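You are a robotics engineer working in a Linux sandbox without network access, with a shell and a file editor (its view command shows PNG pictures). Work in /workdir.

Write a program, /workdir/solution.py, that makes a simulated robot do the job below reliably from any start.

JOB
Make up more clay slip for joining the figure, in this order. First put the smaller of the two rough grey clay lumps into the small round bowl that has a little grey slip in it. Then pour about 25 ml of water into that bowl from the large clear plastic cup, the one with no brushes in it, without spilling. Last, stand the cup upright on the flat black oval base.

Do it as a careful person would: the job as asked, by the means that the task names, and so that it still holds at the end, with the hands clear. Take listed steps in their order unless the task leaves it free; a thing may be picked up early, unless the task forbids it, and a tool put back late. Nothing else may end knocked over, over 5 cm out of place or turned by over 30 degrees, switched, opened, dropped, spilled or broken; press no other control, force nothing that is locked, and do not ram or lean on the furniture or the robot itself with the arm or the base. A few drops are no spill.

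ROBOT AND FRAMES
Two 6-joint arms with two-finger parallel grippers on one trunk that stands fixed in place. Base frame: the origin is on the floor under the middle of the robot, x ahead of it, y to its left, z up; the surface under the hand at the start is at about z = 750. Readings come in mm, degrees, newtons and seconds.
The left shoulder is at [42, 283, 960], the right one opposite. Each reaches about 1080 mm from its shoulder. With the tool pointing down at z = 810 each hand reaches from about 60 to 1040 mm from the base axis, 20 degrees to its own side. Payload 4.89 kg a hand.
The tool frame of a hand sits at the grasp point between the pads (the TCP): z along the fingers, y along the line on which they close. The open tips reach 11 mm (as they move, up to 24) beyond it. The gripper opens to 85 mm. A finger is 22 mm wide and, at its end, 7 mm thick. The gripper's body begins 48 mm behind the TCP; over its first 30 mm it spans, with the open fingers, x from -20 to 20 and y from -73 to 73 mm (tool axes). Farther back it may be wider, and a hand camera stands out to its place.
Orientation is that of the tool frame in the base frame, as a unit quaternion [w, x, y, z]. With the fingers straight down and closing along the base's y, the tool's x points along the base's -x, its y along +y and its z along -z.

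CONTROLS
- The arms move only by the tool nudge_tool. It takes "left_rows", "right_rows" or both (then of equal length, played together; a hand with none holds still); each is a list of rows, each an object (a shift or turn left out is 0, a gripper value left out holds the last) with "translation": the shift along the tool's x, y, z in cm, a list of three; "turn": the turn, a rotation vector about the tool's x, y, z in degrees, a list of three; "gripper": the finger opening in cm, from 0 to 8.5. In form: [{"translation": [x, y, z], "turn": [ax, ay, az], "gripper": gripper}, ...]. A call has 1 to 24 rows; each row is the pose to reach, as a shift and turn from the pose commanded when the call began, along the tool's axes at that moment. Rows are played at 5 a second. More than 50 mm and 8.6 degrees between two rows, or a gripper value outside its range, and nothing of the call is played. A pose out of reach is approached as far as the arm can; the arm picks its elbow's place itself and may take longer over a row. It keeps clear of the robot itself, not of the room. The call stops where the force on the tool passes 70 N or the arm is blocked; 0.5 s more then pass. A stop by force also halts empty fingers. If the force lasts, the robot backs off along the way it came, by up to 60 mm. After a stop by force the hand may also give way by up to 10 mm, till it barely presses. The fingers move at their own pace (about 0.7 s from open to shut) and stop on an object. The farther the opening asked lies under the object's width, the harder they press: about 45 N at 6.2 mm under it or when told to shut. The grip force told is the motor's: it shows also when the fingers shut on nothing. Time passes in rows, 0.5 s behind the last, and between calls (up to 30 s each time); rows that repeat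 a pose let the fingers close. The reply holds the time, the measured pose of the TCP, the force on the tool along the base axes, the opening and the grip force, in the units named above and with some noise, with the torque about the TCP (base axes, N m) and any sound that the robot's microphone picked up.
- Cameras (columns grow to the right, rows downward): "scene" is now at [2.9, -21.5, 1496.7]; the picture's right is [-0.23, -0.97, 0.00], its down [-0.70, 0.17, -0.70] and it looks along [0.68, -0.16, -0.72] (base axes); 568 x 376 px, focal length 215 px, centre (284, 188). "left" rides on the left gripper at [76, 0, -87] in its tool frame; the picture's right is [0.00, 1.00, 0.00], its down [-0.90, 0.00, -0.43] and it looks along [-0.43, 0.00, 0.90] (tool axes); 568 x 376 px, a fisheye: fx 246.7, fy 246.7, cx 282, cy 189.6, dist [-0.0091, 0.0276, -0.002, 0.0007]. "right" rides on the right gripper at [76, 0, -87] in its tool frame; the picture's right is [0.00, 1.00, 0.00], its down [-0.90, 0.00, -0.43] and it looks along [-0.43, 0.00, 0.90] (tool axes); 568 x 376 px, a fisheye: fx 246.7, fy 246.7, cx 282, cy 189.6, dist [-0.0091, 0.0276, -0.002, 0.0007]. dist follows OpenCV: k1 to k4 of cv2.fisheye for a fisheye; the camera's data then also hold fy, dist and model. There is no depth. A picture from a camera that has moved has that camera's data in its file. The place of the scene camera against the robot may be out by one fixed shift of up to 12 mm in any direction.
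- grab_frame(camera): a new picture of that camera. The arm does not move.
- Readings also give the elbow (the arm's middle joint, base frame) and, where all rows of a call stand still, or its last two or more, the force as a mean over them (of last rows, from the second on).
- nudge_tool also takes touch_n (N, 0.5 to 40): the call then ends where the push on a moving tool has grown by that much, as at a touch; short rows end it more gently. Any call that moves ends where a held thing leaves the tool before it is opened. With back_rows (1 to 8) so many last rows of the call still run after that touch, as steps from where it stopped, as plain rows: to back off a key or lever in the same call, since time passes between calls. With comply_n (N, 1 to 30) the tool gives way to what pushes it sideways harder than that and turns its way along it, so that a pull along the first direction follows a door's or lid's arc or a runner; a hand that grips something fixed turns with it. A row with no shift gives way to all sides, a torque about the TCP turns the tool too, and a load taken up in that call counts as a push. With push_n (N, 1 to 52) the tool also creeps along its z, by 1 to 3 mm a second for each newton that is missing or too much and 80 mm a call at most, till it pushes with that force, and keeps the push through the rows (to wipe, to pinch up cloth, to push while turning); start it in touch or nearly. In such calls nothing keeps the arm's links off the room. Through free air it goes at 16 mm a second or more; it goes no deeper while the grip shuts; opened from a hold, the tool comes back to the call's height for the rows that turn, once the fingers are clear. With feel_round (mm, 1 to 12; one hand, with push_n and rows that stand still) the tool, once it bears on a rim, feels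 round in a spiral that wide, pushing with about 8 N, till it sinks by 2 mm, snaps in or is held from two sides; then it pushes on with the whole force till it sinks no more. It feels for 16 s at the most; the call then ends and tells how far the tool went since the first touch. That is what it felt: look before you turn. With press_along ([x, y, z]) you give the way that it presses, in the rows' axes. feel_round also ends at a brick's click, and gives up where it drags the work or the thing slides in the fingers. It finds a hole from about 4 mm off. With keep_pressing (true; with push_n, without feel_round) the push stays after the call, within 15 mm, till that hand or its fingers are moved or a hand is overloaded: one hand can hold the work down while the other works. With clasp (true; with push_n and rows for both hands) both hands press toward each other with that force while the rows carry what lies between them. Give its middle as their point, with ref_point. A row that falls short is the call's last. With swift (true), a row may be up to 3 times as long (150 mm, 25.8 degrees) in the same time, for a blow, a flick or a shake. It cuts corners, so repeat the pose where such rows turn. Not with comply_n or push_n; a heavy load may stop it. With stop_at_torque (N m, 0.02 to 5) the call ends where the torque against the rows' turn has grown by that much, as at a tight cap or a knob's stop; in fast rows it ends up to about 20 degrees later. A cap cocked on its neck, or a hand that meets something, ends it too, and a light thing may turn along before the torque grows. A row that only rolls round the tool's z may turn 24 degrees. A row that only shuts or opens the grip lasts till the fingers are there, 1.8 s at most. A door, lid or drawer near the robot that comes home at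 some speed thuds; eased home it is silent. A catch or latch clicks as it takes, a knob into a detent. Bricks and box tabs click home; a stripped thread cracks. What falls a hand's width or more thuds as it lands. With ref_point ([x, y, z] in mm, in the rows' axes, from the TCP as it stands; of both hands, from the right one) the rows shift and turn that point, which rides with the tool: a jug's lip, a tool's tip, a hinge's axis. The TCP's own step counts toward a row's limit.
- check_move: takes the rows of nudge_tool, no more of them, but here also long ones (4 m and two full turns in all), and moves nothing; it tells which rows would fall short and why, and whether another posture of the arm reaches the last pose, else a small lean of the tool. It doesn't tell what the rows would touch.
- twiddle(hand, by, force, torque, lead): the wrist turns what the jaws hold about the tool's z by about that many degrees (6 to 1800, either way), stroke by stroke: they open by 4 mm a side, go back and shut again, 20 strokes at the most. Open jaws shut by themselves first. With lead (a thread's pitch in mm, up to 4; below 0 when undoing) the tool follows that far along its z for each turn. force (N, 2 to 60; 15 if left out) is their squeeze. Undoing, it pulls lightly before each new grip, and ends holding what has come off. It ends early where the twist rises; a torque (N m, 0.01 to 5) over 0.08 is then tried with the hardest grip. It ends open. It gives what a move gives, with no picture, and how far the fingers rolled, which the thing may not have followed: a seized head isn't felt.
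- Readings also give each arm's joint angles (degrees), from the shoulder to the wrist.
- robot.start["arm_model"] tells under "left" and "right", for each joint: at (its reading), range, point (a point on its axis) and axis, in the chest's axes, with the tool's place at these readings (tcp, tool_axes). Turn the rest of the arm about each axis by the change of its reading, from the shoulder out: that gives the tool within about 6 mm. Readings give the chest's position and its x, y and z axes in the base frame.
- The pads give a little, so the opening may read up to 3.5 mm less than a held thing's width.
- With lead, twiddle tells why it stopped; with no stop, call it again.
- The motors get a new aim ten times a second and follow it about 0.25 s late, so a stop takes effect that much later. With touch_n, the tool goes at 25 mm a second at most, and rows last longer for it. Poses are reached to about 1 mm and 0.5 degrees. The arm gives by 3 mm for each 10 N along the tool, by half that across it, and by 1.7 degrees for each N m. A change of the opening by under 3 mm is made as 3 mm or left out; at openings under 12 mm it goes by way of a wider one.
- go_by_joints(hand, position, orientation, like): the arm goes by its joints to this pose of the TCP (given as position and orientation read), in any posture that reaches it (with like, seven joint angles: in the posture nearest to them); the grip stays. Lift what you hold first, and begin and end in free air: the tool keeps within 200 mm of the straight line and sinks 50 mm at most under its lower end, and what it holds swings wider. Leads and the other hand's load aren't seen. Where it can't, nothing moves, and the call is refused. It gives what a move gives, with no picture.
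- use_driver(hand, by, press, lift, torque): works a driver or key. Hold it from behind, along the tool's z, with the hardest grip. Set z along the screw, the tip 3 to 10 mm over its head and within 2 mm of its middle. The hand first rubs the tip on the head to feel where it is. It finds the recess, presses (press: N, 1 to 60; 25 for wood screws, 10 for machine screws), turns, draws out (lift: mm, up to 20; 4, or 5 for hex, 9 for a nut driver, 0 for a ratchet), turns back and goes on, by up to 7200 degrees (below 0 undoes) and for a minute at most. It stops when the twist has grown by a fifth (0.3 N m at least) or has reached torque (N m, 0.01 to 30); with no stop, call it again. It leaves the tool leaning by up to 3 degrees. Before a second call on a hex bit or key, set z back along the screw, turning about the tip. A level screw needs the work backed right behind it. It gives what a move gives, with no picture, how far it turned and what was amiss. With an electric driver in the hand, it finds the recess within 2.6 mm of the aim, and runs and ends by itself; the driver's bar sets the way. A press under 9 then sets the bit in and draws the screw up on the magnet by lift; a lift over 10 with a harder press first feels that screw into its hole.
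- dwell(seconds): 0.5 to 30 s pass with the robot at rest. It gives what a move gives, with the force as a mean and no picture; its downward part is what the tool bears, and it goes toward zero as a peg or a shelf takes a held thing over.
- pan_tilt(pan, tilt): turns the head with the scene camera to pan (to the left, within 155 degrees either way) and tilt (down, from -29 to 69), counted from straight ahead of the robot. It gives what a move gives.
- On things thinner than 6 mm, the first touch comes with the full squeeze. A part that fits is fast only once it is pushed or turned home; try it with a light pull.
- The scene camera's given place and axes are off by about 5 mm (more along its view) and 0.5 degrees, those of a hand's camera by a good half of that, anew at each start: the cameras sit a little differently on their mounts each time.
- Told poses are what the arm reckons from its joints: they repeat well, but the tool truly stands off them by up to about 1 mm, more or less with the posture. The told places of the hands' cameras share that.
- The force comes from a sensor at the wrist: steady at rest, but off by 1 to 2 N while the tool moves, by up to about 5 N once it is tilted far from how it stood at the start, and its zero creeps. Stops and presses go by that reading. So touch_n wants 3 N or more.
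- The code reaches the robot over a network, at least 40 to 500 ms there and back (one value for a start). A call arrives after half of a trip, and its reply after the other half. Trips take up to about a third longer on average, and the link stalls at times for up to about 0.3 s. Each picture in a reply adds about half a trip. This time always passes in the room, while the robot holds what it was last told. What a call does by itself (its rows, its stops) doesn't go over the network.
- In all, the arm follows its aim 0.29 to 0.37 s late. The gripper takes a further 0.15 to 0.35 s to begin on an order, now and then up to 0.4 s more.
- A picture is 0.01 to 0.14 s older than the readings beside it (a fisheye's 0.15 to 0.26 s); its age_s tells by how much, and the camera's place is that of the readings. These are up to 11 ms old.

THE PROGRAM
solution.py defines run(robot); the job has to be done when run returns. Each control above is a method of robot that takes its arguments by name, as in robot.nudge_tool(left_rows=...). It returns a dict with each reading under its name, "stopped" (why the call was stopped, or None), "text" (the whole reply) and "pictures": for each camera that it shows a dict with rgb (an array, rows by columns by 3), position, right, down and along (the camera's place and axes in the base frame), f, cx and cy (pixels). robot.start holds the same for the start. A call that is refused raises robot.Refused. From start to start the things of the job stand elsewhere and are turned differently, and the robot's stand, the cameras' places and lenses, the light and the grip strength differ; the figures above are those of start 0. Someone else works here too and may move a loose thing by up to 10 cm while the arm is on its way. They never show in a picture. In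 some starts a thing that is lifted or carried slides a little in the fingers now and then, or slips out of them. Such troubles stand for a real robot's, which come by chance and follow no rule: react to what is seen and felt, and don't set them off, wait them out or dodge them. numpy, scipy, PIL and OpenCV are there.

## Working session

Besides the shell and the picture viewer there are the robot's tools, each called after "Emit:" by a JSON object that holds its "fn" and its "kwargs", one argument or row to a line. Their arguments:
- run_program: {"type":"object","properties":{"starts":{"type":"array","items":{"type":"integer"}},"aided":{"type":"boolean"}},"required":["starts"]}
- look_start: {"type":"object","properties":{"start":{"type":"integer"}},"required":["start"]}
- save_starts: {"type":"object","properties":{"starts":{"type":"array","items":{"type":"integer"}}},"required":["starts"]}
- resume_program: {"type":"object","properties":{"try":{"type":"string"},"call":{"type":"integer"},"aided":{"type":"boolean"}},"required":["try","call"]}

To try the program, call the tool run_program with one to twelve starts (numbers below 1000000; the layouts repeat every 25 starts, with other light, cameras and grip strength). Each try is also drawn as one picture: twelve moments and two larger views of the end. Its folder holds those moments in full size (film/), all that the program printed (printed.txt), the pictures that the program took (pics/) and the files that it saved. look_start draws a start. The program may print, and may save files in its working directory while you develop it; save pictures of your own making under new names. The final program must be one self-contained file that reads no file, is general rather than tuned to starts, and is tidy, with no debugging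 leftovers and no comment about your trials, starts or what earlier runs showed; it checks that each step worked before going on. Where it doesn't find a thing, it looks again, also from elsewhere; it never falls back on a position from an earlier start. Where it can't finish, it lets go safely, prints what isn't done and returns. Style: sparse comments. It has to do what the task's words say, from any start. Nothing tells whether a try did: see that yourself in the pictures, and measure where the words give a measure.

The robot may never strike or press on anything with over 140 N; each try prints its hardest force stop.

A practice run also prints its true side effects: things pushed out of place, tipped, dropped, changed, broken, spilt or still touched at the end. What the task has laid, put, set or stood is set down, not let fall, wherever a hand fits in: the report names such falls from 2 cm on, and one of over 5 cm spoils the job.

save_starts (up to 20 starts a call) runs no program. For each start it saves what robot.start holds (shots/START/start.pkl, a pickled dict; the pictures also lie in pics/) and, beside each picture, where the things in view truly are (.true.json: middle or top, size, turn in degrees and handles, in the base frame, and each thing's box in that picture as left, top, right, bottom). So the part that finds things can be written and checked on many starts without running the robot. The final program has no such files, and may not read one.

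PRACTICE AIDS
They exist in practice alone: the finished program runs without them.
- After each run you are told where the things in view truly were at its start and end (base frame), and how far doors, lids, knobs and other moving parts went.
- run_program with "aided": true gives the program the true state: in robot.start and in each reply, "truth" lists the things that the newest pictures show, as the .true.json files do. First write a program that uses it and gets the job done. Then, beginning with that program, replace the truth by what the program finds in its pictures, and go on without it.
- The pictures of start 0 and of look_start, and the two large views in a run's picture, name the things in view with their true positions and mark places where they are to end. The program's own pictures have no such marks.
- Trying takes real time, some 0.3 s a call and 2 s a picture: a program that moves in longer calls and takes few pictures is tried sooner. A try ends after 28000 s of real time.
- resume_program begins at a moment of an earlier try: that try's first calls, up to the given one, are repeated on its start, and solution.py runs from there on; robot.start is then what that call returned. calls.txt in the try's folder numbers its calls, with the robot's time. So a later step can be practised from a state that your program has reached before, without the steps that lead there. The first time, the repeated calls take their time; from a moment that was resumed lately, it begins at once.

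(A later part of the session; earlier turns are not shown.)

```bash
cd /workdir; cat src/50_job.py
```

```text
# ---------------------------------------------------------------- the job

WATER = 25.0
PINCH_HEIGHT, PINCH_OPEN = 86.0, 26.0
PINCH_AXES = (spin([7.8, 0, 0]) @ downward(0)).T
PINCH = PINCH_AXES @ [0, cup_radius(PINCH_HEIGHT) - 2.4, -PINCH_HEIGHT], PINCH_AXES
WAY_OUT = (0, 30, 62, 110)
SLIDE = 14.0
READING_TILT = 42.0


class Scout:
    """Looks round with the hand cameras and keeps track of where things are."""

    def __init__(self, rig):
        self.rig, self.room = rig, rig.room
        self.views = [rig.view(camera, picture) for camera, picture in rig.robot.start["pictures"].items()]
        self.pairs = []

    def snap(self, hand):
        view = self.rig.look(hand)
        self.pairs += [match_features(old, view) for old in self.views
                       if old.mount is view.mount and 50 < norm(old.place - view.place) < 270]
        self.views.append(view)
        return view

    def hover(self, spot, z, azimuth, hands=HANDS):
        """Brings a hand's camera over this spot, or as near as it gets. Returns the hand."""
        rig, r = self.rig, downward(azimuth)
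        hands = sorted(hands, key=lambda h: norm(rig.arms[h].base - spot))
        for back, hand in itertools.product((0, 50, 100, 160, 230), hands):
            p = at_height(spot + back * unit(rig.arms[hand].base - spot), z) - r @ CAMERA
            if rig.margins(hand, p[None], r[None])[0] > 25:
                rig.travel(hand, p, r)
                return hand
        return None

    def take_in(self, views):
        """Brings the cameras' mounts, the walls and the map up to date. Returns the new clouds."""
        for hand in HANDS:
            mount = self.rig.mounts[hand]
            calibrate(mount, [pair for pair in self.pairs if pair[0].mount is mount])
        self.room.walls = find_walls(np.vstack([triangulate(pair) for pair in self.pairs]))
        clouds = clouds_from(views)
        self.room.add(self.plate, clouds)
        return clouds

    def survey(self):
        rig = self.rig
        for hand in HANDS:
            p, r = rig.pose(hand)
            rig.travel(hand, at_height(p + [-80, 0, 0], max(p[2], TABLE + 300)), r)
            self.snap(hand)
        self.plate = find_turntable(self.views)
        for pan in (0, -45, 45, -80, 80):
            if self.plate is None:
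                rig.state = rig.robot.pan_tilt(pan=pan, tilt=42)
                self.views.append(rig.look("scene"))
                self.plate = find_turntable(self.views[-1:])
        if self.plate is None:
            raise Halt("the turntable with the clay was not found")
        self.outward, first = unit(at_height(self.plate, 0)), len(self.views)
        stations = [(10, -40), (30, -170), (110, -290), (160, -150), (170, -10), (300, -70), (290, -210)]
        for side in (1, -1):
            across = side * np.cross(UP, self.outward)
            hands = [min(HANDS, key=lambda h: norm(rig.arms[h].base - self.plate - 160 * across))]
            for i, (aside, ahead) in enumerate(stations):
                hand = self.hover(self.plate + aside * across + ahead * self.outward, TABLE + 380,
                                  bearing(self.outward) + (35 if i % 2 else -35), hands)
                if hand:
                    self.snap(hand)
        self.clouds = self.take_in(self.views[first:])
        self.plate = next(p for p in (find_turntable(self.views), self.plate) if p is not None)
        self.bare = find_bare_wood(self.views[first:], self.clouds, self.plate)

    def look_round(self, spot, hands=HANDS):
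        """Four pictures from above this spot."""
        hands = [min(hands, key=lambda h: norm(self.rig.arms[h].base - spot))]
        azimuth = bearing(spot - self.rig.arms[hands[0]].base)
        ahead, aside = heading(azimuth), heading(azimuth + 90)
        views = [self.snap(hands[0]) for a, b in ((-105, -55), (-105, 55), (-10, 55), (-10, -55))
                 if self.hover(spot + a * ahead + b * aside, TABLE + 350, azimuth - 0.3 * b, hands)]
        self.clouds = self.take_in(views)
        return views

    def seek(self, name, finder, near=None):
        """Finds a thing in the pictures so far or near where it was, else from other places."""
        middle = self.plate - 120 * self.outward
        found = finder(self.views, middle, 560) if near is None else finder(self.look_round(near), near, 160)
        for turn in range(0, 360, 60):
            if found is None:
                spot = middle + 280 * heading(turn) if near is None else near + 110 * heading(turn)
                found = finder(self.look_round(spot), spot, 220)
        if found is None:
            raise Halt(f"the {name} was not found")
        return found


class Job:
    def __init__(self, robot):
        self.rig = Rig(robot)
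        self.room, self.scout = self.rig.room, Scout(self.rig)
        self.hand = None
        self.poured, self.pours, self.dry_nods = 0.0, 0, 0
        self.expected, self.doubted, self.before_pour = None, False, None

    def get_bearings(self):
        scout = self.scout
        scout.survey()
        self.big_lump, self.lump = self.find_both_lumps()
        self.bowl = scout.seek("slip bowl", find_bowl)
        self.cup = scout.seek("clear cup", find_cup)
        self.base = scout.seek("oval base", find_base)
        self.room.mark(self.bowl, BOWL_RING + 12, TABLE)

    # ------------------------------------------------------------ the lump

    def on_plate(self, points):
        return norm((points - self.scout.plate)[..., :2]) < PLATE_RADIUS + 5

    def find_both_lumps(self):
        """The big lump and the small one."""
        scout = self.scout
        for _ in range(3):
            lumps = find_lumps(scout.clouds, scout.plate, 170, lambda p: np.where(self.on_plate(p), PLATE_TOP, np.inf))
            if len(lumps) == 2 and lumps[1].area < 0.8 * lumps[0].area:
                self.room.mark(lumps[1].middle, 40, PLATE_TOP)
                return lumps
            scout.look_round(scout.plate)
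        raise Halt("the two clay lumps were not found")

    def find_lump_again(self, near):
        """The small lump is the knob of its size on the turntable, or where the table was bare."""
        before = copy.copy(self.room)

        def ground(points):
            bare = (before.ground(points) < TABLE + 14) & (norm((points - self.bowl)[..., :2]) > BOWL_RING + 8)
            return np.where(self.on_plate(points), PLATE_TOP, np.where(bare, TABLE - 6, np.inf))

        for shift in (0, 0, -90, 90):
            self.scout.look_round(near + shift * self.scout.outward)
            lumps = [lump for lump in find_lumps(self.scout.clouds, near, 190, ground)
                     if 0.5 < lump.area / self.lump.area < 1.4 and norm(lump.middle - self.big_lump.middle) > 35]
            print("again", lumps)  # dbg
            if lumps:
                lump = min(lumps, key=lambda lump: abs(lump.area - self.lump.area))
                self.room.mark(lump.middle, 48, before.heights)
                return lump
        raise Halt("the small lump was not found again")

    def room_from_above(self, hand, p, azimuth, width):
        """The clearance that the hand has on its way straight down to p, as far as it matters."""
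        P, R = p + UP * np.array([[0], [30], [70]]), np.array([downward(azimuth)] * 3)
        return min(self.rig.margins(hand, P, R, hand_balls(width)).min(), 12)

    def plan_release(self, hand, azimuth):
        """Rating, place and axes of the hand with its fingertips a little way inside the bowl."""
        p = at_height(self.bowl, BOWL_TOP + 7)
        rating, turn = max((self.room_from_above(hand, p, azimuth + turn, 50) - abs(turn) / 60, turn)
                           for turn in range(-180, 180, 15))
        return rating, p, downward(azimuth + turn)

    def plan_lump_grasp(self, lump, p):
        """The hand, its axes and its opening: across the lump's narrow side where there is room."""
        options = []
        for hand, side, skew in itertools.product(HANDS, (90, -90), range(-84, 91, 12)):
            azimuth, width = lump.narrow + side + skew, 70 + 10 * (abs(skew) > 45)
            off_natural = 1 - heading(azimuth) @ unit(at_height(p - self.rig.arms[hand].base, 0))
            room = self.room_from_above(hand, p, azimuth, width - 2)
            options.append((room - abs(skew) / 10 - off_natural, hand, azimuth, width))
        ratings = []
        for hand in HANDS:
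            take, _, azimuth, width = max(option for option in options if option[1] == hand)
            put = self.plan_release(hand, azimuth)[0]
            ratings.append((min(take, put) - norm(self.bowl - self.rig.arms[hand].base) / 500, hand, azimuth, width))
        rating, hand, azimuth, width = max(ratings)
        print("lump", lump, ratings)  # dbg
        if rating < -16:
            raise Halt("no room to take the lump and put it into the bowl")
        return hand, downward(azimuth), width

    def take_lump(self, lump, sure=False):
        """Picks the lump up. Returns the hand, or None if it has not got it."""
        rig = self.rig
        p = at_height(lump.middle, max(lump.top + 3, (PLATE_TOP if self.on_plate(lump.middle) else TABLE) + 28))
        hand, r, opening = self.plan_lump_grasp(lump, p)
        rig.travel(hand, p + UP * 70, r)
        rig.grip(hand, opening)
        shift = shift_since(self.scout.views, rig.look(hand), at_height(p, lump.top - 12), 36)
        if not sure and (shift is None or norm(shift) > 6):
            return None
        rig.slide(hand, p + UP * 30, r)
        if not rig.slide(hand, p, r, touch_n=5):
            for width in range(opening - 15, 29, -5):
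                rig.grip(hand, width)
                print("grip", width, rig.width(hand), rig.squeeze(hand))  # dbg
                if rig.squeeze(hand) > 1.8:
                    rig.load[hand] = np.array([[x, 0, 15, 19] for x in (-12, 12)], float)
                    rig.slide(hand, p + UP * 30, r, step=6)
                    return hand
        self.drop_back(hand)
        return None

    def drop_back(self, hand):
        self.rig.load[hand] = np.zeros((0, 4))
        self.rig.grip(hand, max(62, self.rig.width(hand) + 12))
        self.rig.slide(hand, self.rig.pose(hand)[0] + UP * 70)

    def carry_lump(self, hand):
        """Carries the lump low to the bowl and lets it go there. False if it was lost on the way."""
        rig = self.rig
        for _ in range(4):
            p0, r0 = rig.pose(hand)
            _, p, r = self.plan_release(hand, bearing(-r0[:, 0]))
            for z in PLATE_TOP + np.array([60, 80, 110, 170]):
                P, R = path_through([(p0, r0), (at_height(p0, z), r0), (at_height(p, z), r)], 12, 5)
                if rig.margins(hand, P, R)[2:].min() > 6:
                    break
            stopped = rig.move(hand, P[1:], R[1:])
            print("carried", stopped, rig.width(hand), rig.squeeze(hand))  # dbg
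            if not rig.holding(hand):
                return False
            if stopped:
                continue
            view = rig.look(hand)
            seen = find_bowl([view], self.bowl, 130)
            if seen is None:
                rig.slide(hand, at_height(p, z + 90) - 50 * r[:, 0], r)
                view = rig.look(hand)
                seen = find_bowl([view], self.bowl, 150)
            print("bowl", self.bowl, seen)  # dbg
            if seen is None:
                seen = self.scout.seek("slip bowl", find_bowl, self.bowl)
            moved, self.bowl = norm((seen - self.bowl)[:2]), seen
            if moved < 6 and norm((rig.pose(hand)[0] - p)[:2]) < 5:
                break
            self.room.mark(self.bowl, BOWL_RING + 4, TABLE)
        # The bowl narrows downward, so the wider the fingers have to open, the higher they stay.
        slack = rig.width(hand) + rig.squeeze(hand) / 0.6 + 2
        p = at_height(self.bowl, p[2] + np.clip(2 * (slack - 48), 0, 16))
        rig.slide(hand, p + UP * 32, r)
        rig.slide(hand, p, r, touch_n=4)
        if not rig.holding(hand):
            return False
        print("release", rig.pose(hand)[0], rig.width(hand), rig.squeeze(hand), slack)  # dbg
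        rig.grip(hand, slack)
        rig.load[hand] = np.zeros((0, 4))
        rig.slide(hand, rig.pose(hand)[0] + UP * 8, step=4)
        rig.grip(hand, slack + 4)
        rig.slide(hand, rig.pose(hand)[0] + UP * 60, step=6)
        return True

    def lump_in_bowl(self, hand):
        rig = self.rig
        rig.grip(hand, OPEN)
        self.scout.hover(self.bowl - 20 * self.scout.outward, TABLE + 260, bearing(self.scout.outward), [hand])
        view = rig.look(hand)
        seen = find_bowl([view], self.bowl, 130)
        self.bowl = self.scout.seek("slip bowl", find_bowl, self.bowl) if seen is None else seen
        print("in bowl", self.bowl, roughness(view, at_height(self.bowl, BOWL_FLOOR + 24), 20))  # dbg
        return roughness(view, at_height(self.bowl, BOWL_FLOOR + 24), 20) > 0.025

    def put_lump_in_bowl(self):
        lump, sure = self.lump, False
        for _ in range(6):
            hand, near = self.take_lump(lump, sure), lump.middle
            if hand:
                if not self.carry_lump(hand):
                    self.drop_back(hand)
                if self.lump_in_bowl(hand):
                    self.room.mark(self.bowl, BOWL_RING + 3, BOWL_TOP)
                    return
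                near = (near + self.bowl) / 2
            was, lump = lump, self.find_lump_again(near)
            sure = norm(lump.middle - was.middle) < 6
        raise Halt("the lump could not be brought into the bowl")
```

```bash
cd /workdir; cat src/45_cup.py; cat src/30_arm.py
```

```text
# ---------------------------------------------------------------- the cup and its water

def cup_radius(h):
    return 30.0 + 0.137 * h


def cavity_radius(h):
    return cup_radius(h) - 1.8


def cavity():
    """Points (mm, from the middle of the foot) that fill the cup, and the millilitres that each stands for."""
    h, share, angle = np.meshgrid(np.linspace(3.6, CUP_HEIGHT - 0.6, 80), np.sqrt(np.arange(0.5, 24) / 24),
                                  np.arange(48) * 7.5, indexing="ij")
    angle = angle + 2.9 * np.arange(24)[:, None]
    points = heading(angle) * (share * cavity_radius(h))[..., None] + UP * h[..., None]
    volumes = np.pi * cavity_radius(h) ** 2 * (h[1, 0, 0] - h[0, 0, 0]) / 24 / 48 / 1000 * GAUGE
    return points.reshape(-1, 3), volumes.ravel()


CAVITY, CELL_VOLUMES = cavity()


def volume_below(up, level):
    """Millilitres under a surface, given its normal in the cup's axes and its height over the foot."""
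    return CELL_VOLUMES @ np.clip((level - CAVITY @ up) / 1.3 + 0.5, 0, 1)


def capacity(tilt):
    a = np.radians(tilt)
    return volume_below(np.array([-np.sin(a), 0, np.cos(a)]),
                        CUP_HEIGHT * np.cos(a) - cavity_radius(CUP_HEIGHT) * np.sin(a))


def tilt_holding(volume):
    tilts = np.arange(96, 10, -1.0)
    return np.interp(volume, [capacity(t) for t in tilts], tilts)


def cup_balls():
    wall = [(*p, 7) for h in (6, 38, 72, 104) for p in circle(UP * h, cup_radius(h) - 5.5, 10)]
    return np.array(wall + [(0, 0, 33, 33), (0, 0, 70, 38)])


CUP_RINGS = np.array([circle(UP * CUP_HEIGHT, CUP_RING, 120), circle(UP * 86.8, 41.9, 120)])


def moved(foot, axes, frame, x):
    """The cup's pose after a shift x[:3] along the frame's axes and a turn x[3:5] about two of them."""
    pivot, turn = frame[0], spin(frame[1] @ [x[3], x[4], 0])
    return pivot + frame[1] @ x[:3] + turn @ (foot - pivot), turn @ axes


def ring_trace(view, foot, axes, frame, rings):
    def curves(x):
        place, turned = moved(foot, axes, frame, x)
        return place + rings @ turned.T

    return view, view.light, curves


def fit_cup(view, foot, axes, frame, spread, rings=CUP_RINGS):
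    """The cup's pose from its two rings in a close picture, and the share of them found."""
    width = np.clip(220 / norm(view.place - foot - 75 * axes[:, 2]), 1, 2)
    x, share = fit_lines([ring_trace(view, foot, axes, frame, rings)], np.zeros(5), spread, width)
    return *moved(foot, axes, frame, x), share


def rings_as_seen(view, foot, axes):
    """Where the rings appear to lie, in the axes of a held cup whose pose is known."""
    seeming = fit_cup(view, foot, axes, view.hand_pose(), [1.5, 1.5, 1.5, 1, 1])
    if seeming[2] < 0.6 or hold_change(seeming, (foot, axes)) > 8:
        return CUP_RINGS
    return (seeming[0] + CUP_RINGS @ seeming[1].T - foot) @ axes


def hold_change(a, b):
    """How far the foot or the mouth lies apart in these two poses of the cup."""
    return max(norm(a[0] - b[0] + h * (a[1] - b[1])[:, 2]) for h in (0, CUP_HEIGHT))


def water_line(foot, axes, levels):
    """For each level over the foot, the points where the water meets the wall."""
    up, ring = axes[2], circle(0, 1.0, 120)
    slope = cavity_radius(1) - cavity_radius(0)
    h = (levels[:, None] - cavity_radius(0) * ring @ up) / (up[2] + slope * ring @ up)
    return foot + (ring * cavity_radius(h)[..., None] + UP * h[..., None]) @ axes.T, h


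def scan_levels(view, image, foot, axes, sigma):
    """The level whose water line shows best in the image, and how clearly."""
    levels = np.arange(-25, 95, 0.2)
    points, h = water_line(foot, axes, levels)
    uv = view.project(points)
    seen = (sample(view.free, uv) > 0.99) & (h > 3) & (h.max(1, keepdims=True) < CUP_HEIGHT - 4)
    aside = (2 + 1.3 * sigma) * unit(np.roll(uv, -1, 1) - np.roll(uv, 1, 1))[..., ::-1] * [1, -1]
    image = blur(image, sigma)
    line = sample(image, uv) - np.maximum(sample(image, uv + aside), sample(image, uv - aside))
    score = (np.tanh(line / 0.03).clip(-0.2) * seen).sum(1) / (seen.sum(1) + 12)
    best = ndimage.gaussian_filter1d(score, 1.5).argmax()
    return levels[best], score[best]


def read_water(view, foot, axes):
    """Millilitres in the held cup by the water's dark bluish edge, and how clear that is."""
    frame, image = view.hand_pose(), view.blue - 0.15 * view.light
    foot, axes, _ = fit_cup(view, foot, axes, frame, [1.5, 1.5, 2, 1, 1.5])
    mouth = copy.copy(view)
    outline = view.project(foot + circle(UP * CUP_HEIGHT, CUP_RING - 2, 48) @ axes.T)
    mouth.free = view.free * cv2.fillPoly(np.zeros_like(view.free), [np.round(outline).astype(np.int32)], 1)
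    edge = mouth, image, lambda x: water_line(*moved(foot, axes, frame, x), x[5:])[0]
    level = scan_levels(mouth, image, foot, axes, 1.5)[0]
    x, _ = fit_lines([ring_trace(view, foot, axes, frame, CUP_RINGS), edge, edge],
                     [0, 0, 0, 0, 0, level], [0.7] * 5 + [1.5], 1.5)
    foot, axes = moved(foot, axes, frame, x)
    level, clear = scan_levels(mouth, image, foot, axes, 0.8)
    return volume_below(axes[2], (level + x[5]) / 2), clear * (abs(level - x[5]) < 1.5)


# ---------------------------------------------------------------- the arms

def tip_reach(width):
    return np.interp(width, [0, 20, 40, 55, 70, 85], [24.5, 24.1, 22.4, 19.7, 16.4, 11.0])


def hand_balls(width):
    """Balls (x, y, z, radius) that cover the hand, in the tool's axes."""
    tip, half = tip_reach(width), width / 2
    finger = [(6, half + 3, tip - 6, 7), (-6, half + 3, tip - 6, 7), (0, half + 5, tip - 20, 13),
              (0, half + 11, tip - 38, 17), (0, 23 + 0.8 * half, tip - 56, 22),
              (0, 27 + 0.6 * half, -68, 24), (0, 16, -74, 29), (-43, 8, -88, 13), (-42, 7, -106, 13)]
    body = [(0, 0, -105, 40), (0, 0, -135, 41), (82, 0, -100, 24), (54, 0, -114, 15)]
    return np.array(finger + [(x, -y, z, r) for x, y, z, r in finger] + body, float)


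class Arm:
    """Kinematics of one arm. The left one is worked out as the mirror image of the right."""
    UPPER, FORE, SIDE, WRIST, TOOL = 425.0, 392.0, 134.0, 100.0, 242.0

    def __init__(self, model, hand, chest):
        self.mirror = np.array([1.0, 1.0 if hand == "right" else -1.0, 1.0])
        self.base = np.array(model["point"][0]) + chest
        self.low, self.high = np.array(model["range"])[[0, 1, 3, 4, 5, 6]].T

    def solve(self, P, R):
        """Joint angles for these poses, with the elbow up."""
        w = (P - self.base - self.TOOL * R[..., 2]) * self.mirror
        q1 = np.arctan2(w[:, 1], w[:, 0]) - np.arcsin(np.minimum(self.SIDE / norm(w[:, :2]), 1))
        c, s = np.cos(q1), np.sin(q1)
        (wu, _, wz), (zu, zv, zz), (xu, xv, xz) = (
            (c * v[:, 0] + s * v[:, 1], c * v[:, 1] - s * v[:, 0], v[:, 2])
            for v in (w, R[..., 2] * self.mirror, R[..., 0] * self.mirror))
        q5, a = np.arccos(np.clip(zv, -1, 1)), np.arctan2(-zu, -zz)
        u, z = wu - self.WRIST * np.cos(a), wz + self.WRIST * np.sin(a)
        bend = (u * u + z * z - self.UPPER ** 2 - self.FORE ** 2) / (2 * self.UPPER * self.FORE)
        q3 = np.arccos(np.clip(bend, -1, 1))
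        q2 = np.arctan2(u, z) - np.arctan2(self.FORE * np.sin(q3), self.UPPER + self.FORE * np.cos(q3))
        q4 = (q2 + q3 - a + 1.33) % (2 * np.pi) - 1.33
        q6 = np.arctan2(np.sin(q5) * xv + np.cos(q5) * (np.sin(a) * xu + np.cos(a) * xz),
                        np.sin(a) * xz - np.cos(a) * xu)
        return np.degrees(np.stack([q1, q2, q3, q4, q5, q6], -1))

    def slack(self, Q):
        """Degrees left to the nearest joint limit or singular posture."""
        limits = np.minimum(Q - self.low, self.high - Q).min(-1)
        return np.min([limits - 4, Q[:, 2] - 16, 72 - np.abs(Q[:, 4] - 90)], 0)

    def balls(self, Q, tool):
        """Centres (pose, ball, 3) and radii of balls that cover the arm and the tool's balls."""
        _, q2, q3, q4, q5, q6 = np.radians(Q).T[..., None]
        out, side = heading(Q[:, 0]), heading(Q[:, 0] + 90)
        a = q2 + q3 - q4
        elbow = self.UPPER * (np.sin(q2) * out + np.cos(q2) * UP)
        wrist = elbow + self.FORE * (np.sin(q2 + q3) * out + np.cos(q2 + q3) * UP)
        e, g = np.cos(a) * out - np.sin(a) * UP, np.sin(a) * out + np.cos(a) * UP
        z = np.cos(q5) * side - np.sin(q5) * g
        x = np.sin(q6) * (np.sin(q5) * side + np.cos(q5) * g) - np.cos(q6) * e
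        knee = wrist + self.SIDE * side
        hub = knee + self.WRIST * e
        links = [(0 * out - 130 * UP, 0 * out, 66, 3), (70 * side, 145 * side, 66, 2),
                 (138 * side, elbow + 138 * side, 58, 8), (elbow + 160 * side, elbow + 15 * side, 63, 4),
                 (elbow + 7 * side, wrist + 7 * side, 46, 9), (wrist - 14 * side, knee, 44, 5),
                 (knee - 16 * e, hub, 43, 4), (hub - 16 * z, hub + 80 * z, 43, 4)]
        centres = np.stack([p + t * (q - p) for p, q, _, n in links for t in np.linspace(0, 1, n)], 1)
        radii = np.array([r for _, _, r, n in links for _ in range(n)], float)
        x, z = x * self.mirror, z * self.mirror
        axes = np.stack([x, np.cross(z, x), z], 1)
        held = (hub * self.mirror + self.TOOL * z)[:, None] + tool[:, :3] @ axes
        return (np.concatenate([centres * self.mirror, held], 1) + self.base,
                np.concatenate([radii, tool[:, 3]]))

    def between(self, a, b):
        """Poses from a to b with all joints turning evenly."""
        qa, qb = self.solve(*map(np.array, zip(a, b)))
        marks = self.balls(np.linspace(qa, qb, int(np.abs(qb - qa).max() / 25) + 2), np.eye(4, k=-1))[0]
        return [(m[0], (m[1:] - m[0]).T) for m in marks[:, -4:]]

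    def own_gap(self, centres, radii):
        """Clearance of the wrist and hand from the arm's own links and from the trunk."""
        def gap(a, b):
            d = norm(centres[:, a, None] - centres[:, None, b]) - radii[a, None] - radii[None, b]
            return d.min((1, 2))

        outer = centres[:, 26:] - at_height([15, 0], self.base[2] - 190)
        deck = norm(np.maximum(np.abs(outer) - [145, 560, 27], 0))
        mast = norm(outer[..., :2] + [115, 0]) - 30
        return np.min([gap(slice(0, 13), slice(29, None)), gap(slice(17, 28), slice(39, None)),
                       (np.minimum(deck, mast) - radii[26:]).min(1)], 0)


class Rig:
    """Moves the arms clear of the room and of each other, and takes pictures."""

    def __init__(self, robot):
        self.robot, self.state, self.room = robot, robot.start, Room()
        chest = np.array(self.state["chest position"])
        self.arms = {h: Arm(robot.start["arm_model"][h], h, chest) for h in HANDS}
        self.mounts = {camera: np.zeros(6) for camera in HANDS + ("scene",)}
        self.load = {h: np.zeros((0, 4)) for h in HANDS}
        # A hand camera's told place stands off from its hand's by a fixed shift.
        self.offsets = {camera: np.zeros(3) for camera in self.mounts}
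        for hand in set(HANDS) & set(robot.start["pictures"]):
            self.offsets[hand] = self.pose(hand)[0] - self.view(hand, robot.start["pictures"][hand]).hand_pose()[0]

    def pose(self, hand):
        w, x, y, z = self.state[hand + "_orientation"]
        return np.array(self.state[hand + "_position"]), Rotation.from_quat([x, y, z, w]).as_matrix()

    def joints(self, hand):
        return np.array(self.state[hand + "_joint angles"])[[0, 1, 3, 4, 5, 6]]

    def width(self, hand):
        return self.state[hand + "_gripper_width"]

    def squeeze(self, hand):
        return self.state[hand + "_grasp_force"]

    def tool(self, hand):
        return np.vstack([hand_balls(self.width(hand)), self.load[hand]])

    def body(self, hand):
        centres, radii = self.arms[hand].balls(self.joints(hand)[None], self.tool(hand))
        return centres[0], radii

    def view(self, camera, picture):
        (left, left_radii), (right, right_radii) = self.body("left"), self.body("right")
        picture = dict(picture, position=picture["position"] + self.offsets[camera])
        return View(picture, self.mounts[camera], np.vstack([left, right]), np.append(left_radii, right_radii))

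    def look(self, camera):
        return self.view(camera, self.robot.grab_frame(camera=camera)["pictures"][camera])

    def gaps(self, hand, Q, tool=None):
        """The least clearance (mm) at each of these postures."""
        arm = self.arms[hand]
        centres, radii = arm.balls(Q, self.tool(hand) if tool is None else tool)
        room = (self.room.clearance(centres[:, 7:]) - radii[7:]).min(1)
        return np.minimum(room, arm.own_gap(centres, radii))

    def margins(self, hand, P, R, tool=None):
        """The clearance along a path; below zero also where the arm cannot follow it."""
        Q = self.arms[hand].solve(P, R)
        slack = self.arms[hand].slack(Q)
        slack[1:][np.abs(np.diff(Q, axis=0)).max(1) > 90] = -99
        return np.minimum(self.gaps(hand, Q, tool), np.where(slack < 0, slack - 50, 15 + 2 * slack))

    def distance(self, hand, Q, others):
        """The least gap between this arm, in any of these postures, and other balls."""
        centres, radii = self.arms[hand].balls(Q, self.tool(hand))
        tree = cKDTree(np.reshape(others[0], (-1, 3)))
        far, index = tree.query(centres, k=6)
        return (far - others[1][index % len(others[1])] - radii[:, None]).min()

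    def play(self, hand, P, R, width=None, settle=1, **options):
        """Plays these poses as rows. Returns why the arm stopped early, or None."""
        poses = list(zip(P, R)) + [(P[-1], R[-1])] * settle
        for first in range(0, len(poses), 24):
            p0, r0 = self.pose(hand)
            rows = [{"translation": ((p - p0) @ r0 / 10).tolist(),
                     "turn": Rotation.from_matrix(r0.T @ r).as_rotvec(degrees=True).tolist()}
                    for p, r in poses[first:first + 24]]
            if width is not None:
                rows[0]["gripper"] = float(width) / 10
            self.state = self.robot.nudge_tool(**{hand + "_rows": rows}, **options)
            if self.state["stopped"]:
                return self.state["stopped"]
            (p, r), (p0, r0) = poses[first + len(rows) - 1], self.pose(hand)
            if norm(p - p0) > 8 or Rotation.from_matrix(r0.T @ r).magnitude() > np.radians(3):
                print("SHORT", hand, p - p0, self.state["text"][-400:])  # dbg
                return "it fell short"
        return None

    def move(self, hand, P, R, **options):
        self.make_way(hand, self.arms[hand].solve(np.array(P), np.array(R)))
        return self.play(hand, P, R, **options)

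    def slide(self, hand, p, r=None, step=12.0, turn=3.0, **options):
        """A short straight move that has been checked beforehand."""
        now = self.pose(hand)
        P, R = path_through([now, (p, now[1] if r is None else r)], step, turn)
        return self.move(hand, P[1:], R[1:], **options)

    def grip(self, hand, width):
        p, r = self.pose(hand)
        if self.play(hand, [p], [r], width, settle=4):
            self.wait(1.0)

    def holding(self, hand):
        for _ in range(2):
            if self.squeeze(hand) < 0.8:
                self.wait(0.7)
        return self.squeeze(hand) >= 0.8 and self.width(hand) > 1.5

    def wait(self, seconds):
        self.state = self.robot.dwell(seconds=seconds)

    def route(self, hand, p, r):
        """Poses that lead to (p, r), or None."""
        arm, (p0, r0), routes = self.arms[hand], self.pose(hand), [[]]
        for inward, height in itertools.product((0, 0.15, 0.35), (0, 170, 230, 330)):
            z = max(TABLE + height, p0[2], p[2])
            up, over = ((at_height(q + inward * (arm.base - q), z), axes) for q, axes in ((p0, r0), (p, r)))
            routes += [[up, over], arm.between(up, over)]
        best, most = None, 0
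        for via in routes:
            poses = [(p0, r0)] + via + [(p, r)]
            P, R = path_through(poses, 15)
            margins = self.margins(hand, P, R)
            # Close quarters are accepted only near the two ends.
            need = np.min([np.full(len(P), 25.0), margins[0] - 3 + 0.15 * norm(P - p0),
                           margins[-1] - 3 + 0.15 * norm(P - p)], 0)
            if margins[-1] > -3 and (margins >= need).all():
                return poses
            if margins[1:].min() > most:
                best, most = poses, margins[1:].min()
        return best

    def make_way(self, hand, Q):
        """Draws the other arm back if it is near where this one is going."""
        other = HANDS[1 - HANDS.index(hand)]
        arm = self.arms[other]
        swept, here = self.arms[hand].balls(Q, self.tool(hand)), self.body(hand)
        now = self.distance(other, self.joints(other)[None], swept)
        if now > 45:
            return
        spots = []
        for angle, reach, z in itertools.product((20, 0, -20, -40, -60), (300, 420), (340, 480)):
            direction = heading(angle) * arm.mirror
            p, r = at_height(arm.base + reach * direction, TABLE + z), downward(bearing(direction))
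            if self.margins(other, p[None], r[None])[0] > 25:
                gap = self.distance(other, arm.solve(p[None], r[None]), swept)
                spots.append((min(gap, 260) - 0.01 * z + 0.1 * angle, p, r))
        least = min(15, self.distance(other, self.joints(other)[None], here) - 2)
        for gap, p, r in sorted(spots, key=lambda spot: -spot[0]):
            poses = self.route(other, p, r) if gap > now + 5 else None
            if poses is not None:
                P, R = path_through(poses, 35, 7)
                if self.distance(other, arm.solve(P, R), here) > least:
                    self.play(other, P[1:], R[1:])
                    break
        if self.distance(other, self.joints(other)[None], swept) < 12:
            raise Halt("the arms are in each other's way")

    def travel(self, hand, p, r, step=35.0, turn=7.0):
        for _ in range(3):
            poses = self.route(hand, p, r)
            if poses is None:
                raise Halt(f"no clear way for the {hand} arm")
            P, R = path_through(poses, step, turn)
            stopped = self.move(hand, P[1:], R[1:])
            if not stopped or len(self.load[hand]) and not self.holding(hand):
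                return
        raise Halt(f"the {hand} arm did not get through: {stopped}")
```

```bash
cd /workdir; cat src/10_base.py | head -80; cat dev/e12.py; cat dev/rec.py; cat dev/t47.py; cat dev/t45.py; cat dev/build.sh dev/final.sh
```

```text
"""Make up clay slip: small lump into the bowl, 25 ml of water onto it, cup onto the oval base."""
import copy
import itertools
from collections import namedtuple

import cv2
import numpy as np
from scipy import ndimage
from scipy.optimize import least_squares
from scipy.spatial import cKDTree
from scipy.spatial.transform import Rotation

TABLE = 750.0
UP = np.array([0.0, 0.0, 1.0])
HANDS = ("left", "right")
CAMERA = np.array([76.3, 0.0, -86.7])
CAMERA_AXES = Rotation.from_euler("zy", [90, -25.42], degrees=True).as_matrix()
OPEN = 85.0


class Halt(Exception):
    """The job cannot go on."""


class Dropped(Halt):
    """The cup is no longer in the fingers."""


def norm(v):
    return np.linalg.norm(v, axis=-1)


def unit(v):
    return v / (norm(v)[..., None] + 1e-12)


def mid_mean(values):
    """The mean without the highest and the lowest quarter."""
    cut = len(values) // 4
    return np.sort(values)[cut:len(values) - cut].mean()


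def spin(rotvec):
    return Rotation.from_rotvec(rotvec, degrees=True).as_matrix()


def heading(azimuth):
    a = np.radians(azimuth)
    return np.stack([np.cos(a), np.sin(a), 0 * a], -1)


def bearing(v):
    return np.degrees(np.arctan2(v[1], v[0]))


def at_height(p, z):
    return np.array([p[0], p[1], z], float)


def circle(centre, radius, count):
    return centre + radius * heading(np.arange(count) * 360.0 / count)


def downward(azimuth):
    """Tool axes for fingers straight down, with the camera looking toward azimuth."""
    return np.column_stack([-heading(azimuth), heading(azimuth + 90.0), -UP])


def path_through(poses, step=25.0, turn=5.0):
    """Positions and axes along straight legs through the poses, the first one included."""
    P, R = [poses[0][0]], [poses[0][1]]
    for (p0, r0), (p1, r1) in zip(poses, poses[1:]):
        w = Rotation.from_matrix(r1 @ r0.T).as_rotvec(degrees=True)
        count = max(1, int(np.ceil(max(norm(p1 - p0) / step, norm(w) / turn))))
        share = np.arange(1, count + 1)[:, None] / count
        P.extend(p0 + share * (p1 - p0))
        R.extend(spin(share * w) @ r0)
    return np.array(P), np.array(R)


import os as _os
_Job=Job
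class Job(_Job):
    def __init__(s,robot):
        super().__init__(robot)
        for i,m in enumerate(open('/workdir/dev/modes.txt').read().split()):
            try: _os.mkdir(f'/workdir/dev/lock/{i}'); s.modes=set(m.split('+')); break
            except FileExistsError: pass
        print('END MODE',s.modes)
    def once(s,m):
        if m in s.modes: s.modes.discard(m); print('INJECT',m); return True
    def drag(s,start,shift,z):
        rig=s.rig; hand=min(HANDS,key=lambda h:norm(rig.arms[h].base-start)); r=downward(bearing(shift)+180 if shift[0]<0 else bearing(shift))
        p=at_height(start,z+24.5); rig.travel(hand,p+UP*120,r); rig.grip(hand,0); rig.slide(hand,p,step=6); rig.slide(hand,p+shift,step=4)
        rig.slide(hand,p+shift*0.95); rig.slide(hand,p+shift*0.95+UP*150); rig.grip(hand,85); rig.travel(hand,at_height(p+[-100,0,0],TABLE+330),r)
    def shove_bowl(s):
        d=unit(np.array([-1,0.25,0])); s.drag(s.bowl+26*d,d*85,BOWL_TOP-8)
    def get_bearings(s):
        super().get_bearings(); rig=s.rig
        for m,off,drop in (('lumpA',[10,-45,0],0),('lumpB',[-100,-30,0],54),('lumpC',[60,-75,0],0)):
            if s.once(m):
                hand=s.take_lump(s.lump); p,r=rig.pose(hand); rig.slide(hand,p+off,downward(bearing(-r[:,0])+25)); rig.slide(hand,p+off-UP*(34+drop),step=4,touch_n=3); s.drop_back(hand)
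                rig.travel(hand,at_height(p+[-100,100,0],TABLE+330),r)
        if s.once('bowlA'): s.shove_bowl()
        if s.once('baseA'): s.drag(s.base-[0,70,0],np.array([0.01,100,0]),TABLE+3)
    def put_lump_in_bowl(s):
        super().put_lump_in_bowl()
        if s.once('bowlB'): s.shove_bowl()
    def carry_lump(s,hand):
        rig=s.rig
        for m,share in (('slipA',0.0),('slipB',0.3),('slipC',0.62)):
            if s.once(m):
                p,r=rig.pose(hand); w=rig.width(hand); rig.slide(hand,at_height(p+share*(s.bowl-p),PLATE_TOP+60)); rig.grip(hand,62); rig.grip(hand,w)
        return super().carry_lump(hand)
    def look_past_cup(s,name,*a):
        f=super().look_past_cup(name,*a)
        if name=='slip bowl' and s.once('bowlC'): f=f+[-45,-20,0]
        if name=='oval base' and s.once('baseC'): f=f+[-20,55,0]
        return f
    def reach_cup(s,hand,foot,azimuth):
        if s.once('cupC'): foot=foot+[-20,-45,0]
        return super().reach_cup(hand,foot,azimuth)
    def watch_cup(s):
        if s.once('cupslip'): s.rig.grip(s.hand,16); s.rig.grip(s.hand,0)
        if s.once('cupout'): s.rig.grip(s.hand,16); s.rig.slide(s.hand,s.rig.pose(s.hand)[0]+UP*50); s.rig.grip(s.hand,0)
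        return super().watch_cup()
    def has_slid(s):
        if s.poured>5 and s.once('slid'): s.fake=True
        return getattr(s,'fake',False) or super().has_slid()
    def put_cup_aside(s):
        s.fake=False; super().put_cup_aside()
import pickle as _pk, time as _time
np.set_printoptions(precision=2,suppress=True,linewidth=160)
import builtins as _b
_now=[0]
def print(*a):
    t=' '.join(str(round(float(x),2)) if isinstance(x,(float,np.floating)) else str(x) for x in a).replace('np.float64','')
    open('log.txt','a').write(f'{_now[0]:.0f} {t}\n')
    if t.startswith(('POUR','STOP','SHORT','Not done','END','Done')): _b.print(t[:200])
class Rec:
    def __init__(s,r):
        s._r=r; s.start=r.start; s.Refused=r.Refused; s.last=r.start; s.n=0; s.calls=0
        _pk.dump(dict(r.start),open('start.pkl','wb'))
    def __getattr__(s,name):
        f=getattr(s._r,name)
        def g(**k):
            s.calls+=1; o=f(**k)
            if name=='grab_frame':
                s.n+=1
                import sys
                fr=sys._getframe(2); tag=fr.f_code.co_name+'-'+fr.f_back.f_code.co_name
                _pk.dump(dict(camera=k['camera'],pic=o['pictures'][k['camera']],state={a:b for a,b in s.last.items() if a not in('pictures','arm_model')},truth=o.get('truth')),open(f'v{s.n:03d}_{k["camera"][0]}_{tag}.pkl'.replace('<','').replace('>',''),'wb'))
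            elif name!='check_move':
                s.last=o; _now[0]=o['time']
                if o.get('stopped') and 'as much as was asked' not in o['stopped']: print('stop' if 'left the tool' in o['stopped'] else 'STOP',o['time'],o['stopped'])
            return o
        return g

def save(j,name):
    d={k:v for k,v in j.__dict__.items() if k not in('rig','room','scout','lump','big_lump')}
    sc={k:getattr(j.scout,k) for k in('plate','outward','bare')}
    _pk.dump(dict(job=d,scout=sc,mounts=j.rig.mounts,offsets=j.rig.offsets,load=j.rig.load,room={k:getattr(j.room,k) for k in('walls','heights','corner')},calls=j.rig.robot.calls,arms={h:a.__dict__ for h,a in j.rig.arms.items()},state={a:b for a,b in j.rig.state.items() if a!='pictures'}),open(f'ck_{name}.pkl','wb'))
    print('checkpoint',name,j.rig.robot.calls)
def load(robot,path):
    d=_pk.load(open(path,'rb'))
    j=Job.__new__(Job); j.__dict__.update(expected=None,doubted=False,before_pour=None,poured=0.0,pours=0,dry_nods=0,hand=None); j.__dict__.update(d['job'])
    rig=Rig.__new__(Rig); rig.robot=robot; rig.state=d['state']; rig.room=Room(); rig.room.__dict__.update(d['room']); rig.room.field=None
    rig.arms={}
    for h in HANDS: rig.arms[h]=Arm.__new__(Arm); rig.arms[h].__dict__.update(d['arms'][h])
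    rig.mounts=d['mounts']; rig.load=d['load']
    f=type('F',(),{})(); f.start=_pk.load(open(path.rsplit('/',1)[0]+'/start.pkl','rb')); rig.offsets=d.get('offsets') or Rig(f).offsets
    sc=Scout.__new__(Scout); sc.rig=rig; sc.room=rig.room; sc.views=[]; sc.pairs=[]; sc.__dict__.update(d['scout'])
    j.rig,j.room,j.scout=rig,rig.room,sc
    if robot is not None:
        rig.wait(0.5); walls=rig.room.walls
        globals()['find_walls']=lambda p:walls; globals()['calibrate']=lambda *a:None
    return j

def standing(view,foot):
    m=copy.copy(view); m.free=view.free*cv2.fillPoly(np.zeros_like(view.free),[np.round(view.project(foot+circle(UP*CUP_HEIGHT,CUP_RING-2,48))).astype(np.int32)],1)
    l,c=scan_levels(m,view.blue-0.15*view.light,foot,np.eye(3),0.8)
    return np.round([volume_below(UP,l),c],2)
from off import *
import re
for d in sorted(glob.glob('/workdir/runs/04[34578]*')):
    log=open(d+'/log.txt').read()
    for part in log.split(' pinch ')[1:]:
        w0=float(part.split()[0]); W=np.array([[float(x) for x in m] for m in re.findall(r'watch (?:\d )?(\S+) \[.*\] (\S+) (\S+) (\S+)\n',part)])
        if len(W): print(d[14:],w0,'share',W[0,0],W[:,0].min(),'dw',round(W[:,2].min()-w0,1),round(W[:,2].max()-w0,1),'ch',W[:,1].max(),end=' | ')
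    print()
exec(open('t41.py').read().split("rows=[]")[0])
d='/workdir/runs/'+sys.argv[1]; t0,t1=map(float,sys.argv[2:4])
V=views(d); times=[float(l.split()[1]) for l in open(d+'/calls.txt') if 'grab_frame' in l]; V=V[-len(times):]
ims=[]
for v,t in zip(V,times):
    if t0<=t<=t1:
        p,r=v.hand_pose(); pose=p+r@PINCH[0],r@PINCH[1]
        for s in (5,1.5): *pose,share=fit_cup(v,*pose,(p,r),s*np.array([0.4,0.1,1,0.05,0.7]))
        h=(pose[0]-p)@r,r.T@pose[1]
        print(t,p.round(),'tilt',round(np.degrees(np.arccos(min(-r[2,2],1)))),round(share,2),(h[0]+95*h[1][:,2]).round(1),(h[1][:,2]*57.3).round(1)[:2])
        im=cv2.resize(v.rgb[...,::-1],None,fx=.66,fy=.66,interpolation=cv2.INTER_AREA); cv2.putText(im,str(t),(4,14),0,0.5,(0,255,255),1); ims.append(im)
ims=ims[-12:]
while len(ims)%4: ims.append(ims[0]*0)
cv2.imwrite('/workdir/view/a.png',np.vstack([np.hstack(ims[i:i+4]) for i in range(0,len(ims),4)]))
#!/bin/bash
cd /workdir; cat src/*.py > dev/core.py; cat dev/core.py "$@" > solution.py; python3 -m py_compile solution.py
#!/bin/bash
cd /workdir; cat src/*.py | grep -v '# dbg$' > solution.py; python3 -m py_compile solution.py
```

```bash
cd /workdir/dev; python3 t45.py 050_start2011 128 150; cp ../view/a.png ../view/b.png; python3 t45.py 050_start1100 140 300; cp ../view/a.png ../view/c.png; python3 t41.py 050; cat ../runs/050_start1100/printed.txt | tail; cat t41.py
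```

```text
129.9 [  408. -1158.   835.] tilt 8 0.68 [ 1.7 37.2 -2.8] [1.1 7.8]
132.3 [  408. -1158.   835.] tilt 8 0.56 [-0.8 39.9  2.3] [1.9 7.7]
134.3 [  408. -1158.   855.] tilt 8 0.47 [ -0.3  39.9 -12.1] [-3.9  7.8]
137.9 [  409. -1157.   986.] tilt 8 0.45 [-2.8 39.2 -3. ] [2.1 7.8]
142.8 [ 596. -826. 1007.] tilt 14 0.47 [-1.6 38.9 -0.6] [-3.3  7.7]
149.9 [594. 228. 964.] tilt 8 0.74 [ 1.3 41.4 -2.3] [-0.   7.4]
155.3 [734. 312. 911.] tilt 35 0.75 [ 1.3 41.2 -2.4] [-0.   7.3]
157.9 [732. 310. 908.] tilt 37 0.79 [ 1.3 41.3 -2.4] [0.3 7.3]
160.7 [731. 308. 904.] tilt 40 0.78 [ 1.5 41.1 -2.5] [0.  7.5]
179.7 [734. 311. 912.] tilt 34 0.76 [ 1.4 41.3 -2.5] [0.2 7.3]
182.5 [732. 310. 908.] tilt 37 0.8 [ 1.2 41.5 -2. ] [0.1 7.2]
185.1 [731. 308. 903.] tilt 40 0.82 [ 1.3 41.4 -2.2] [0.1 7.3]
198.7 [734. 311. 912.] tilt 34 0.79 [ 1.3 41.5 -2.1] [0.2 7.1]
201.3 [733. 309. 908.] tilt 37 0.8 [ 1.2 41.5 -2.1] [0.5 7.2]
204.1 [730. 309. 903.] tilt 40 0.84 [ 1.4 41.2 -2.8] [0.9 7.6]
217.8 [734. 312. 912.] tilt 35 0.76 [ 1.3 41.3 -2.4] [0.1 7.3]
220.4 [732. 310. 908.] tilt 37 0.8 [ 1.3 41.5 -2.1] [0.2 7.2]
223.2 [731. 308. 903.] tilt 41 0.79 [ 1.4 41.4 -2.3] [0.4 7.3]
236.8 [734. 311. 912.] tilt 34 0.77 [ 1.2 41.3 -2.1] [-0.1  7.3]
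239.7 [733. 310. 908.] tilt 37 0.82 [ 1.1 41.5 -1.8] [0.2 7.1]
242.5 [730. 308. 902.] tilt 40 0.78 [ 1.5 41.3 -2.3] [0.1 7.6]
256.3 [735. 311. 912.] tilt 34 0.78 [ 1.2 41.4 -2.2] [0.2 7.2]
259.1 [732. 310. 908.] tilt 37 0.8 [ 1.1 41.5 -1.7] [0.2 7.3]
262.0 [731. 308. 903.] tilt 40 0.8 [ 1.2 41.3 -2.1] [0.4 7.4]
275.6 [734. 311. 912.] tilt 35 0.76 [ 1.3 41.3 -2.2] [0.3 7.4]
278.2 [733. 310. 908.] tilt 37 0.8 [ 1.2 41.5 -1.8] [0.3 7.3]
281.0 [730. 308. 903.] tilt 40 0.78 [ 1.4 41.3 -2. ] [0.  7.5]
294.7 [734. 311. 911.] tilt 34 0.82 [ 1.4 41.4 -2.2] [0.2 7.4]
297.4 [732. 310. 908.] tilt 37 0.8 [ 1.1 41.6 -1.8] [0.7 7.2]
Done: the lump and 24 ml of water are in the bowl, the cup is on the base.
from off import *
import json
# usage: t41.py run  -> bowl after the pour (best late view) and cup at the end, for a final-file run
def views(d):
    out=[]
    for f in sorted(glob.glob(d+'/pics/*.json')):
        if 'true' in f or 'scene' in f: continue
        p=json.load(open(f)); p['rgb']=cv2.imread(f[:-5]+'.png')[...,::-1]
        out.append(View(p,np.zeros(6),np.zeros((0,3)),np.zeros(0)))
    return out
def true(d,name,z):
    n=int(d.split('start')[1])%25
    for f in glob.glob(f'/workdir/shots/{n}/**/*.true.json',recursive=True):
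        for t in json.load(open(f))['things']:
            if t['name']==name: return at_height(t.get('centre') or t.get('middle'),z)
rows=[]
for d in sorted(glob.glob(f'/workdir/runs/{sys.argv[1]}*'),key=lambda d:int(d.split('start')[1])):
    V=views(d); tilted=[i for i,v in enumerate(V) if v.hand_pose()[1][2,2]>-0.9]
    b=true(d,'slip bowl',790); last=V[tilted[-1]]
    cup=true(d,'black oval base',867)
    def top(v,c,half): return cv2.resize(v.lay(v.rgb,level_grid(c,c[2],half,0.5))[0][::-1],(230,230),interpolation=cv2.INTER_AREA)
    late=[v for v in V[tilted[-1]+1:] if v.lay(v.free,circle(b,50,12))[1].all()]
    w=min(late,key=lambda v:norm(v.place-b)) if late else last
    col=np.vstack([top(last,b-[0,0,20],85),top(w,b-[0,0,20],85),top(V[-1],cup-[0,0,50],90)])[...,::-1].copy()
    cv2.putText(col,d[18:],(4,14),0,0.5,(0,255,255),1); rows.append(col)
while len(rows)%5: rows.append(rows[0]*0)
cv2.imwrite('/workdir/view/a.png',np.vstack([np.hstack(rows[i:i+5]) for i in range(0,len(rows),5)]))Traceback (most recent call last):
  File "/workdir/dev/t41.py", line 19, in <module>
    b=true(d,'slip bowl',790); last=V[tilted[-1]]
                                      ~~~~~~^^^^
IndexError: list index out of range
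```

View /workdir/view/b.png

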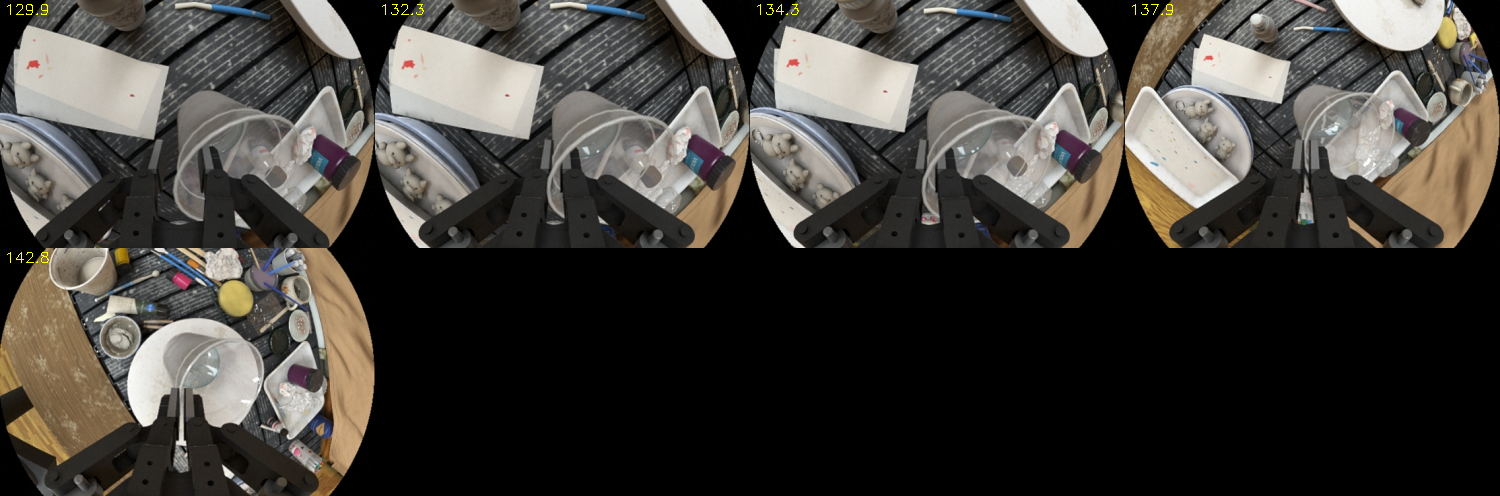

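```bash
cd /workdir/dev; sed -i 's/    V=views(d); tilted=\(.*\)$/    V=views(d); tilted=\1\n    if not tilted: continue/' t41.py; python3 t41.py 050; cat t43.py; python3 t43.py 050; sed -n 66,90p ../runs/050_start2011/calls.txt | cut -c1-200
```

```text
exec(open('t41.py').read().split("rows=[]")[0])
import re
for d in sorted(glob.glob(f'/workdir/runs/{sys.argv[1]}*'),key=lambda d:int(d.split('start')[1])):
    V=views(d); times=[float(l.split()[1]) for l in open(d+'/calls.txt') if 'grab_frame' in l]; V=V[-len(times):]
    groups=[]; t0=-99
    for v,t in zip(V,times):
        p,r=v.hand_pose()
        if r[2,2]>-0.9: 
            pose=p+r@PINCH[0],r@PINCH[1]
            for s in (5,1.5): *pose,share=fit_cup(v,*pose,(p,r),s*np.array([0.4,0.1,1,0.05,0.7]))
            vol,clear=read_water(v,*pose)
            if t-t0>9: groups.append([])
            t0=t
            if clear>0.3: groups[-1].append(vol)
    m=np.array([mid_mean(g) if g else np.nan for g in groups]); print(d[14:],m[0].round(1),(m[0]-m[1:]).round(1),[len(g) for g in groups],open(d+'/printed.txt').read().strip()[-75:-55])
050_start1100 85.1 [10.3 13.4 16.5 19.  22.9 22.4 23.6] [3, 3, 3, 3, 3, 3, 3, 3] Done: the lump and 
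050_start1203 108.6 [12.2 18.6 23.6] [3, 3, 3, 3] Done: the lump and 
050_start1308 119.6 [26.1] [3, 3] Done: the lump and 
050_start1409 105.7 [20.6 21.9 23.2] [3, 3, 3, 3] Done: the lump and 
050_start1510 96.5 [15.1 21.5 23.8] [3, 3, 3, 3] Done: the lump and 
050_start1612 113.5 [14.2 19.9 25.7] [6, 6, 3, 3] Done: the lump and 
050_start1713 102.9 [18.6 26. ] [3, 3, 3] Done: the lump and 
050_start1815 103.4 [20.3 24.9] [3, 3, 3] Done: the lump and 
050_start1916 109.1 [13.1 21.4 23.2] [3, 3, 3, 3] Done: the lump and 
66 123.3 s grab_frame
67 126.2 s nudge_tool
68 126.3 s grab_frame
69 129.8 s nudge_tool
70 129.9 s grab_frame
71 132.2 s nudge_tool
72 132.3 s grab_frame
73 134.2 s nudge_tool
74 134.3 s grab_frame
75 137.9 s nudge_tool
76 137.9 s grab_frame
77 142.7 s nudge_tool
78 142.8 s grab_frame
79 145.5 s nudge_tool
80 149.0 s nudge_tool
81 151.0 s nudge_tool
82 154.7 s nudge_tool
83 160.2 s nudge_tool
84 160.2 s grab_frame
85 162.4 s nudge_tool
86 162.5 s grab_frame
87 164.2 s nudge_tool
88 164.2 s grab_frame
89 166.3 s nudge_tool
90 166.4 s grab_frameTraceback (most recent call last):
  File "/workdir/dev/t43.py", line 15, in <module>
    m=np.array([mid_mean(g) if g else np.nan for g in groups]); print(d[14:],m[0].round(1),(m[0]-m[1:]).round(1),[len(g) for g in groups],open(d+'/printed.txt').read().strip()[-75:-55])
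                                                                             ~^^^
IndexError: index 0 is out of bounds for axis 0 with size 0
```

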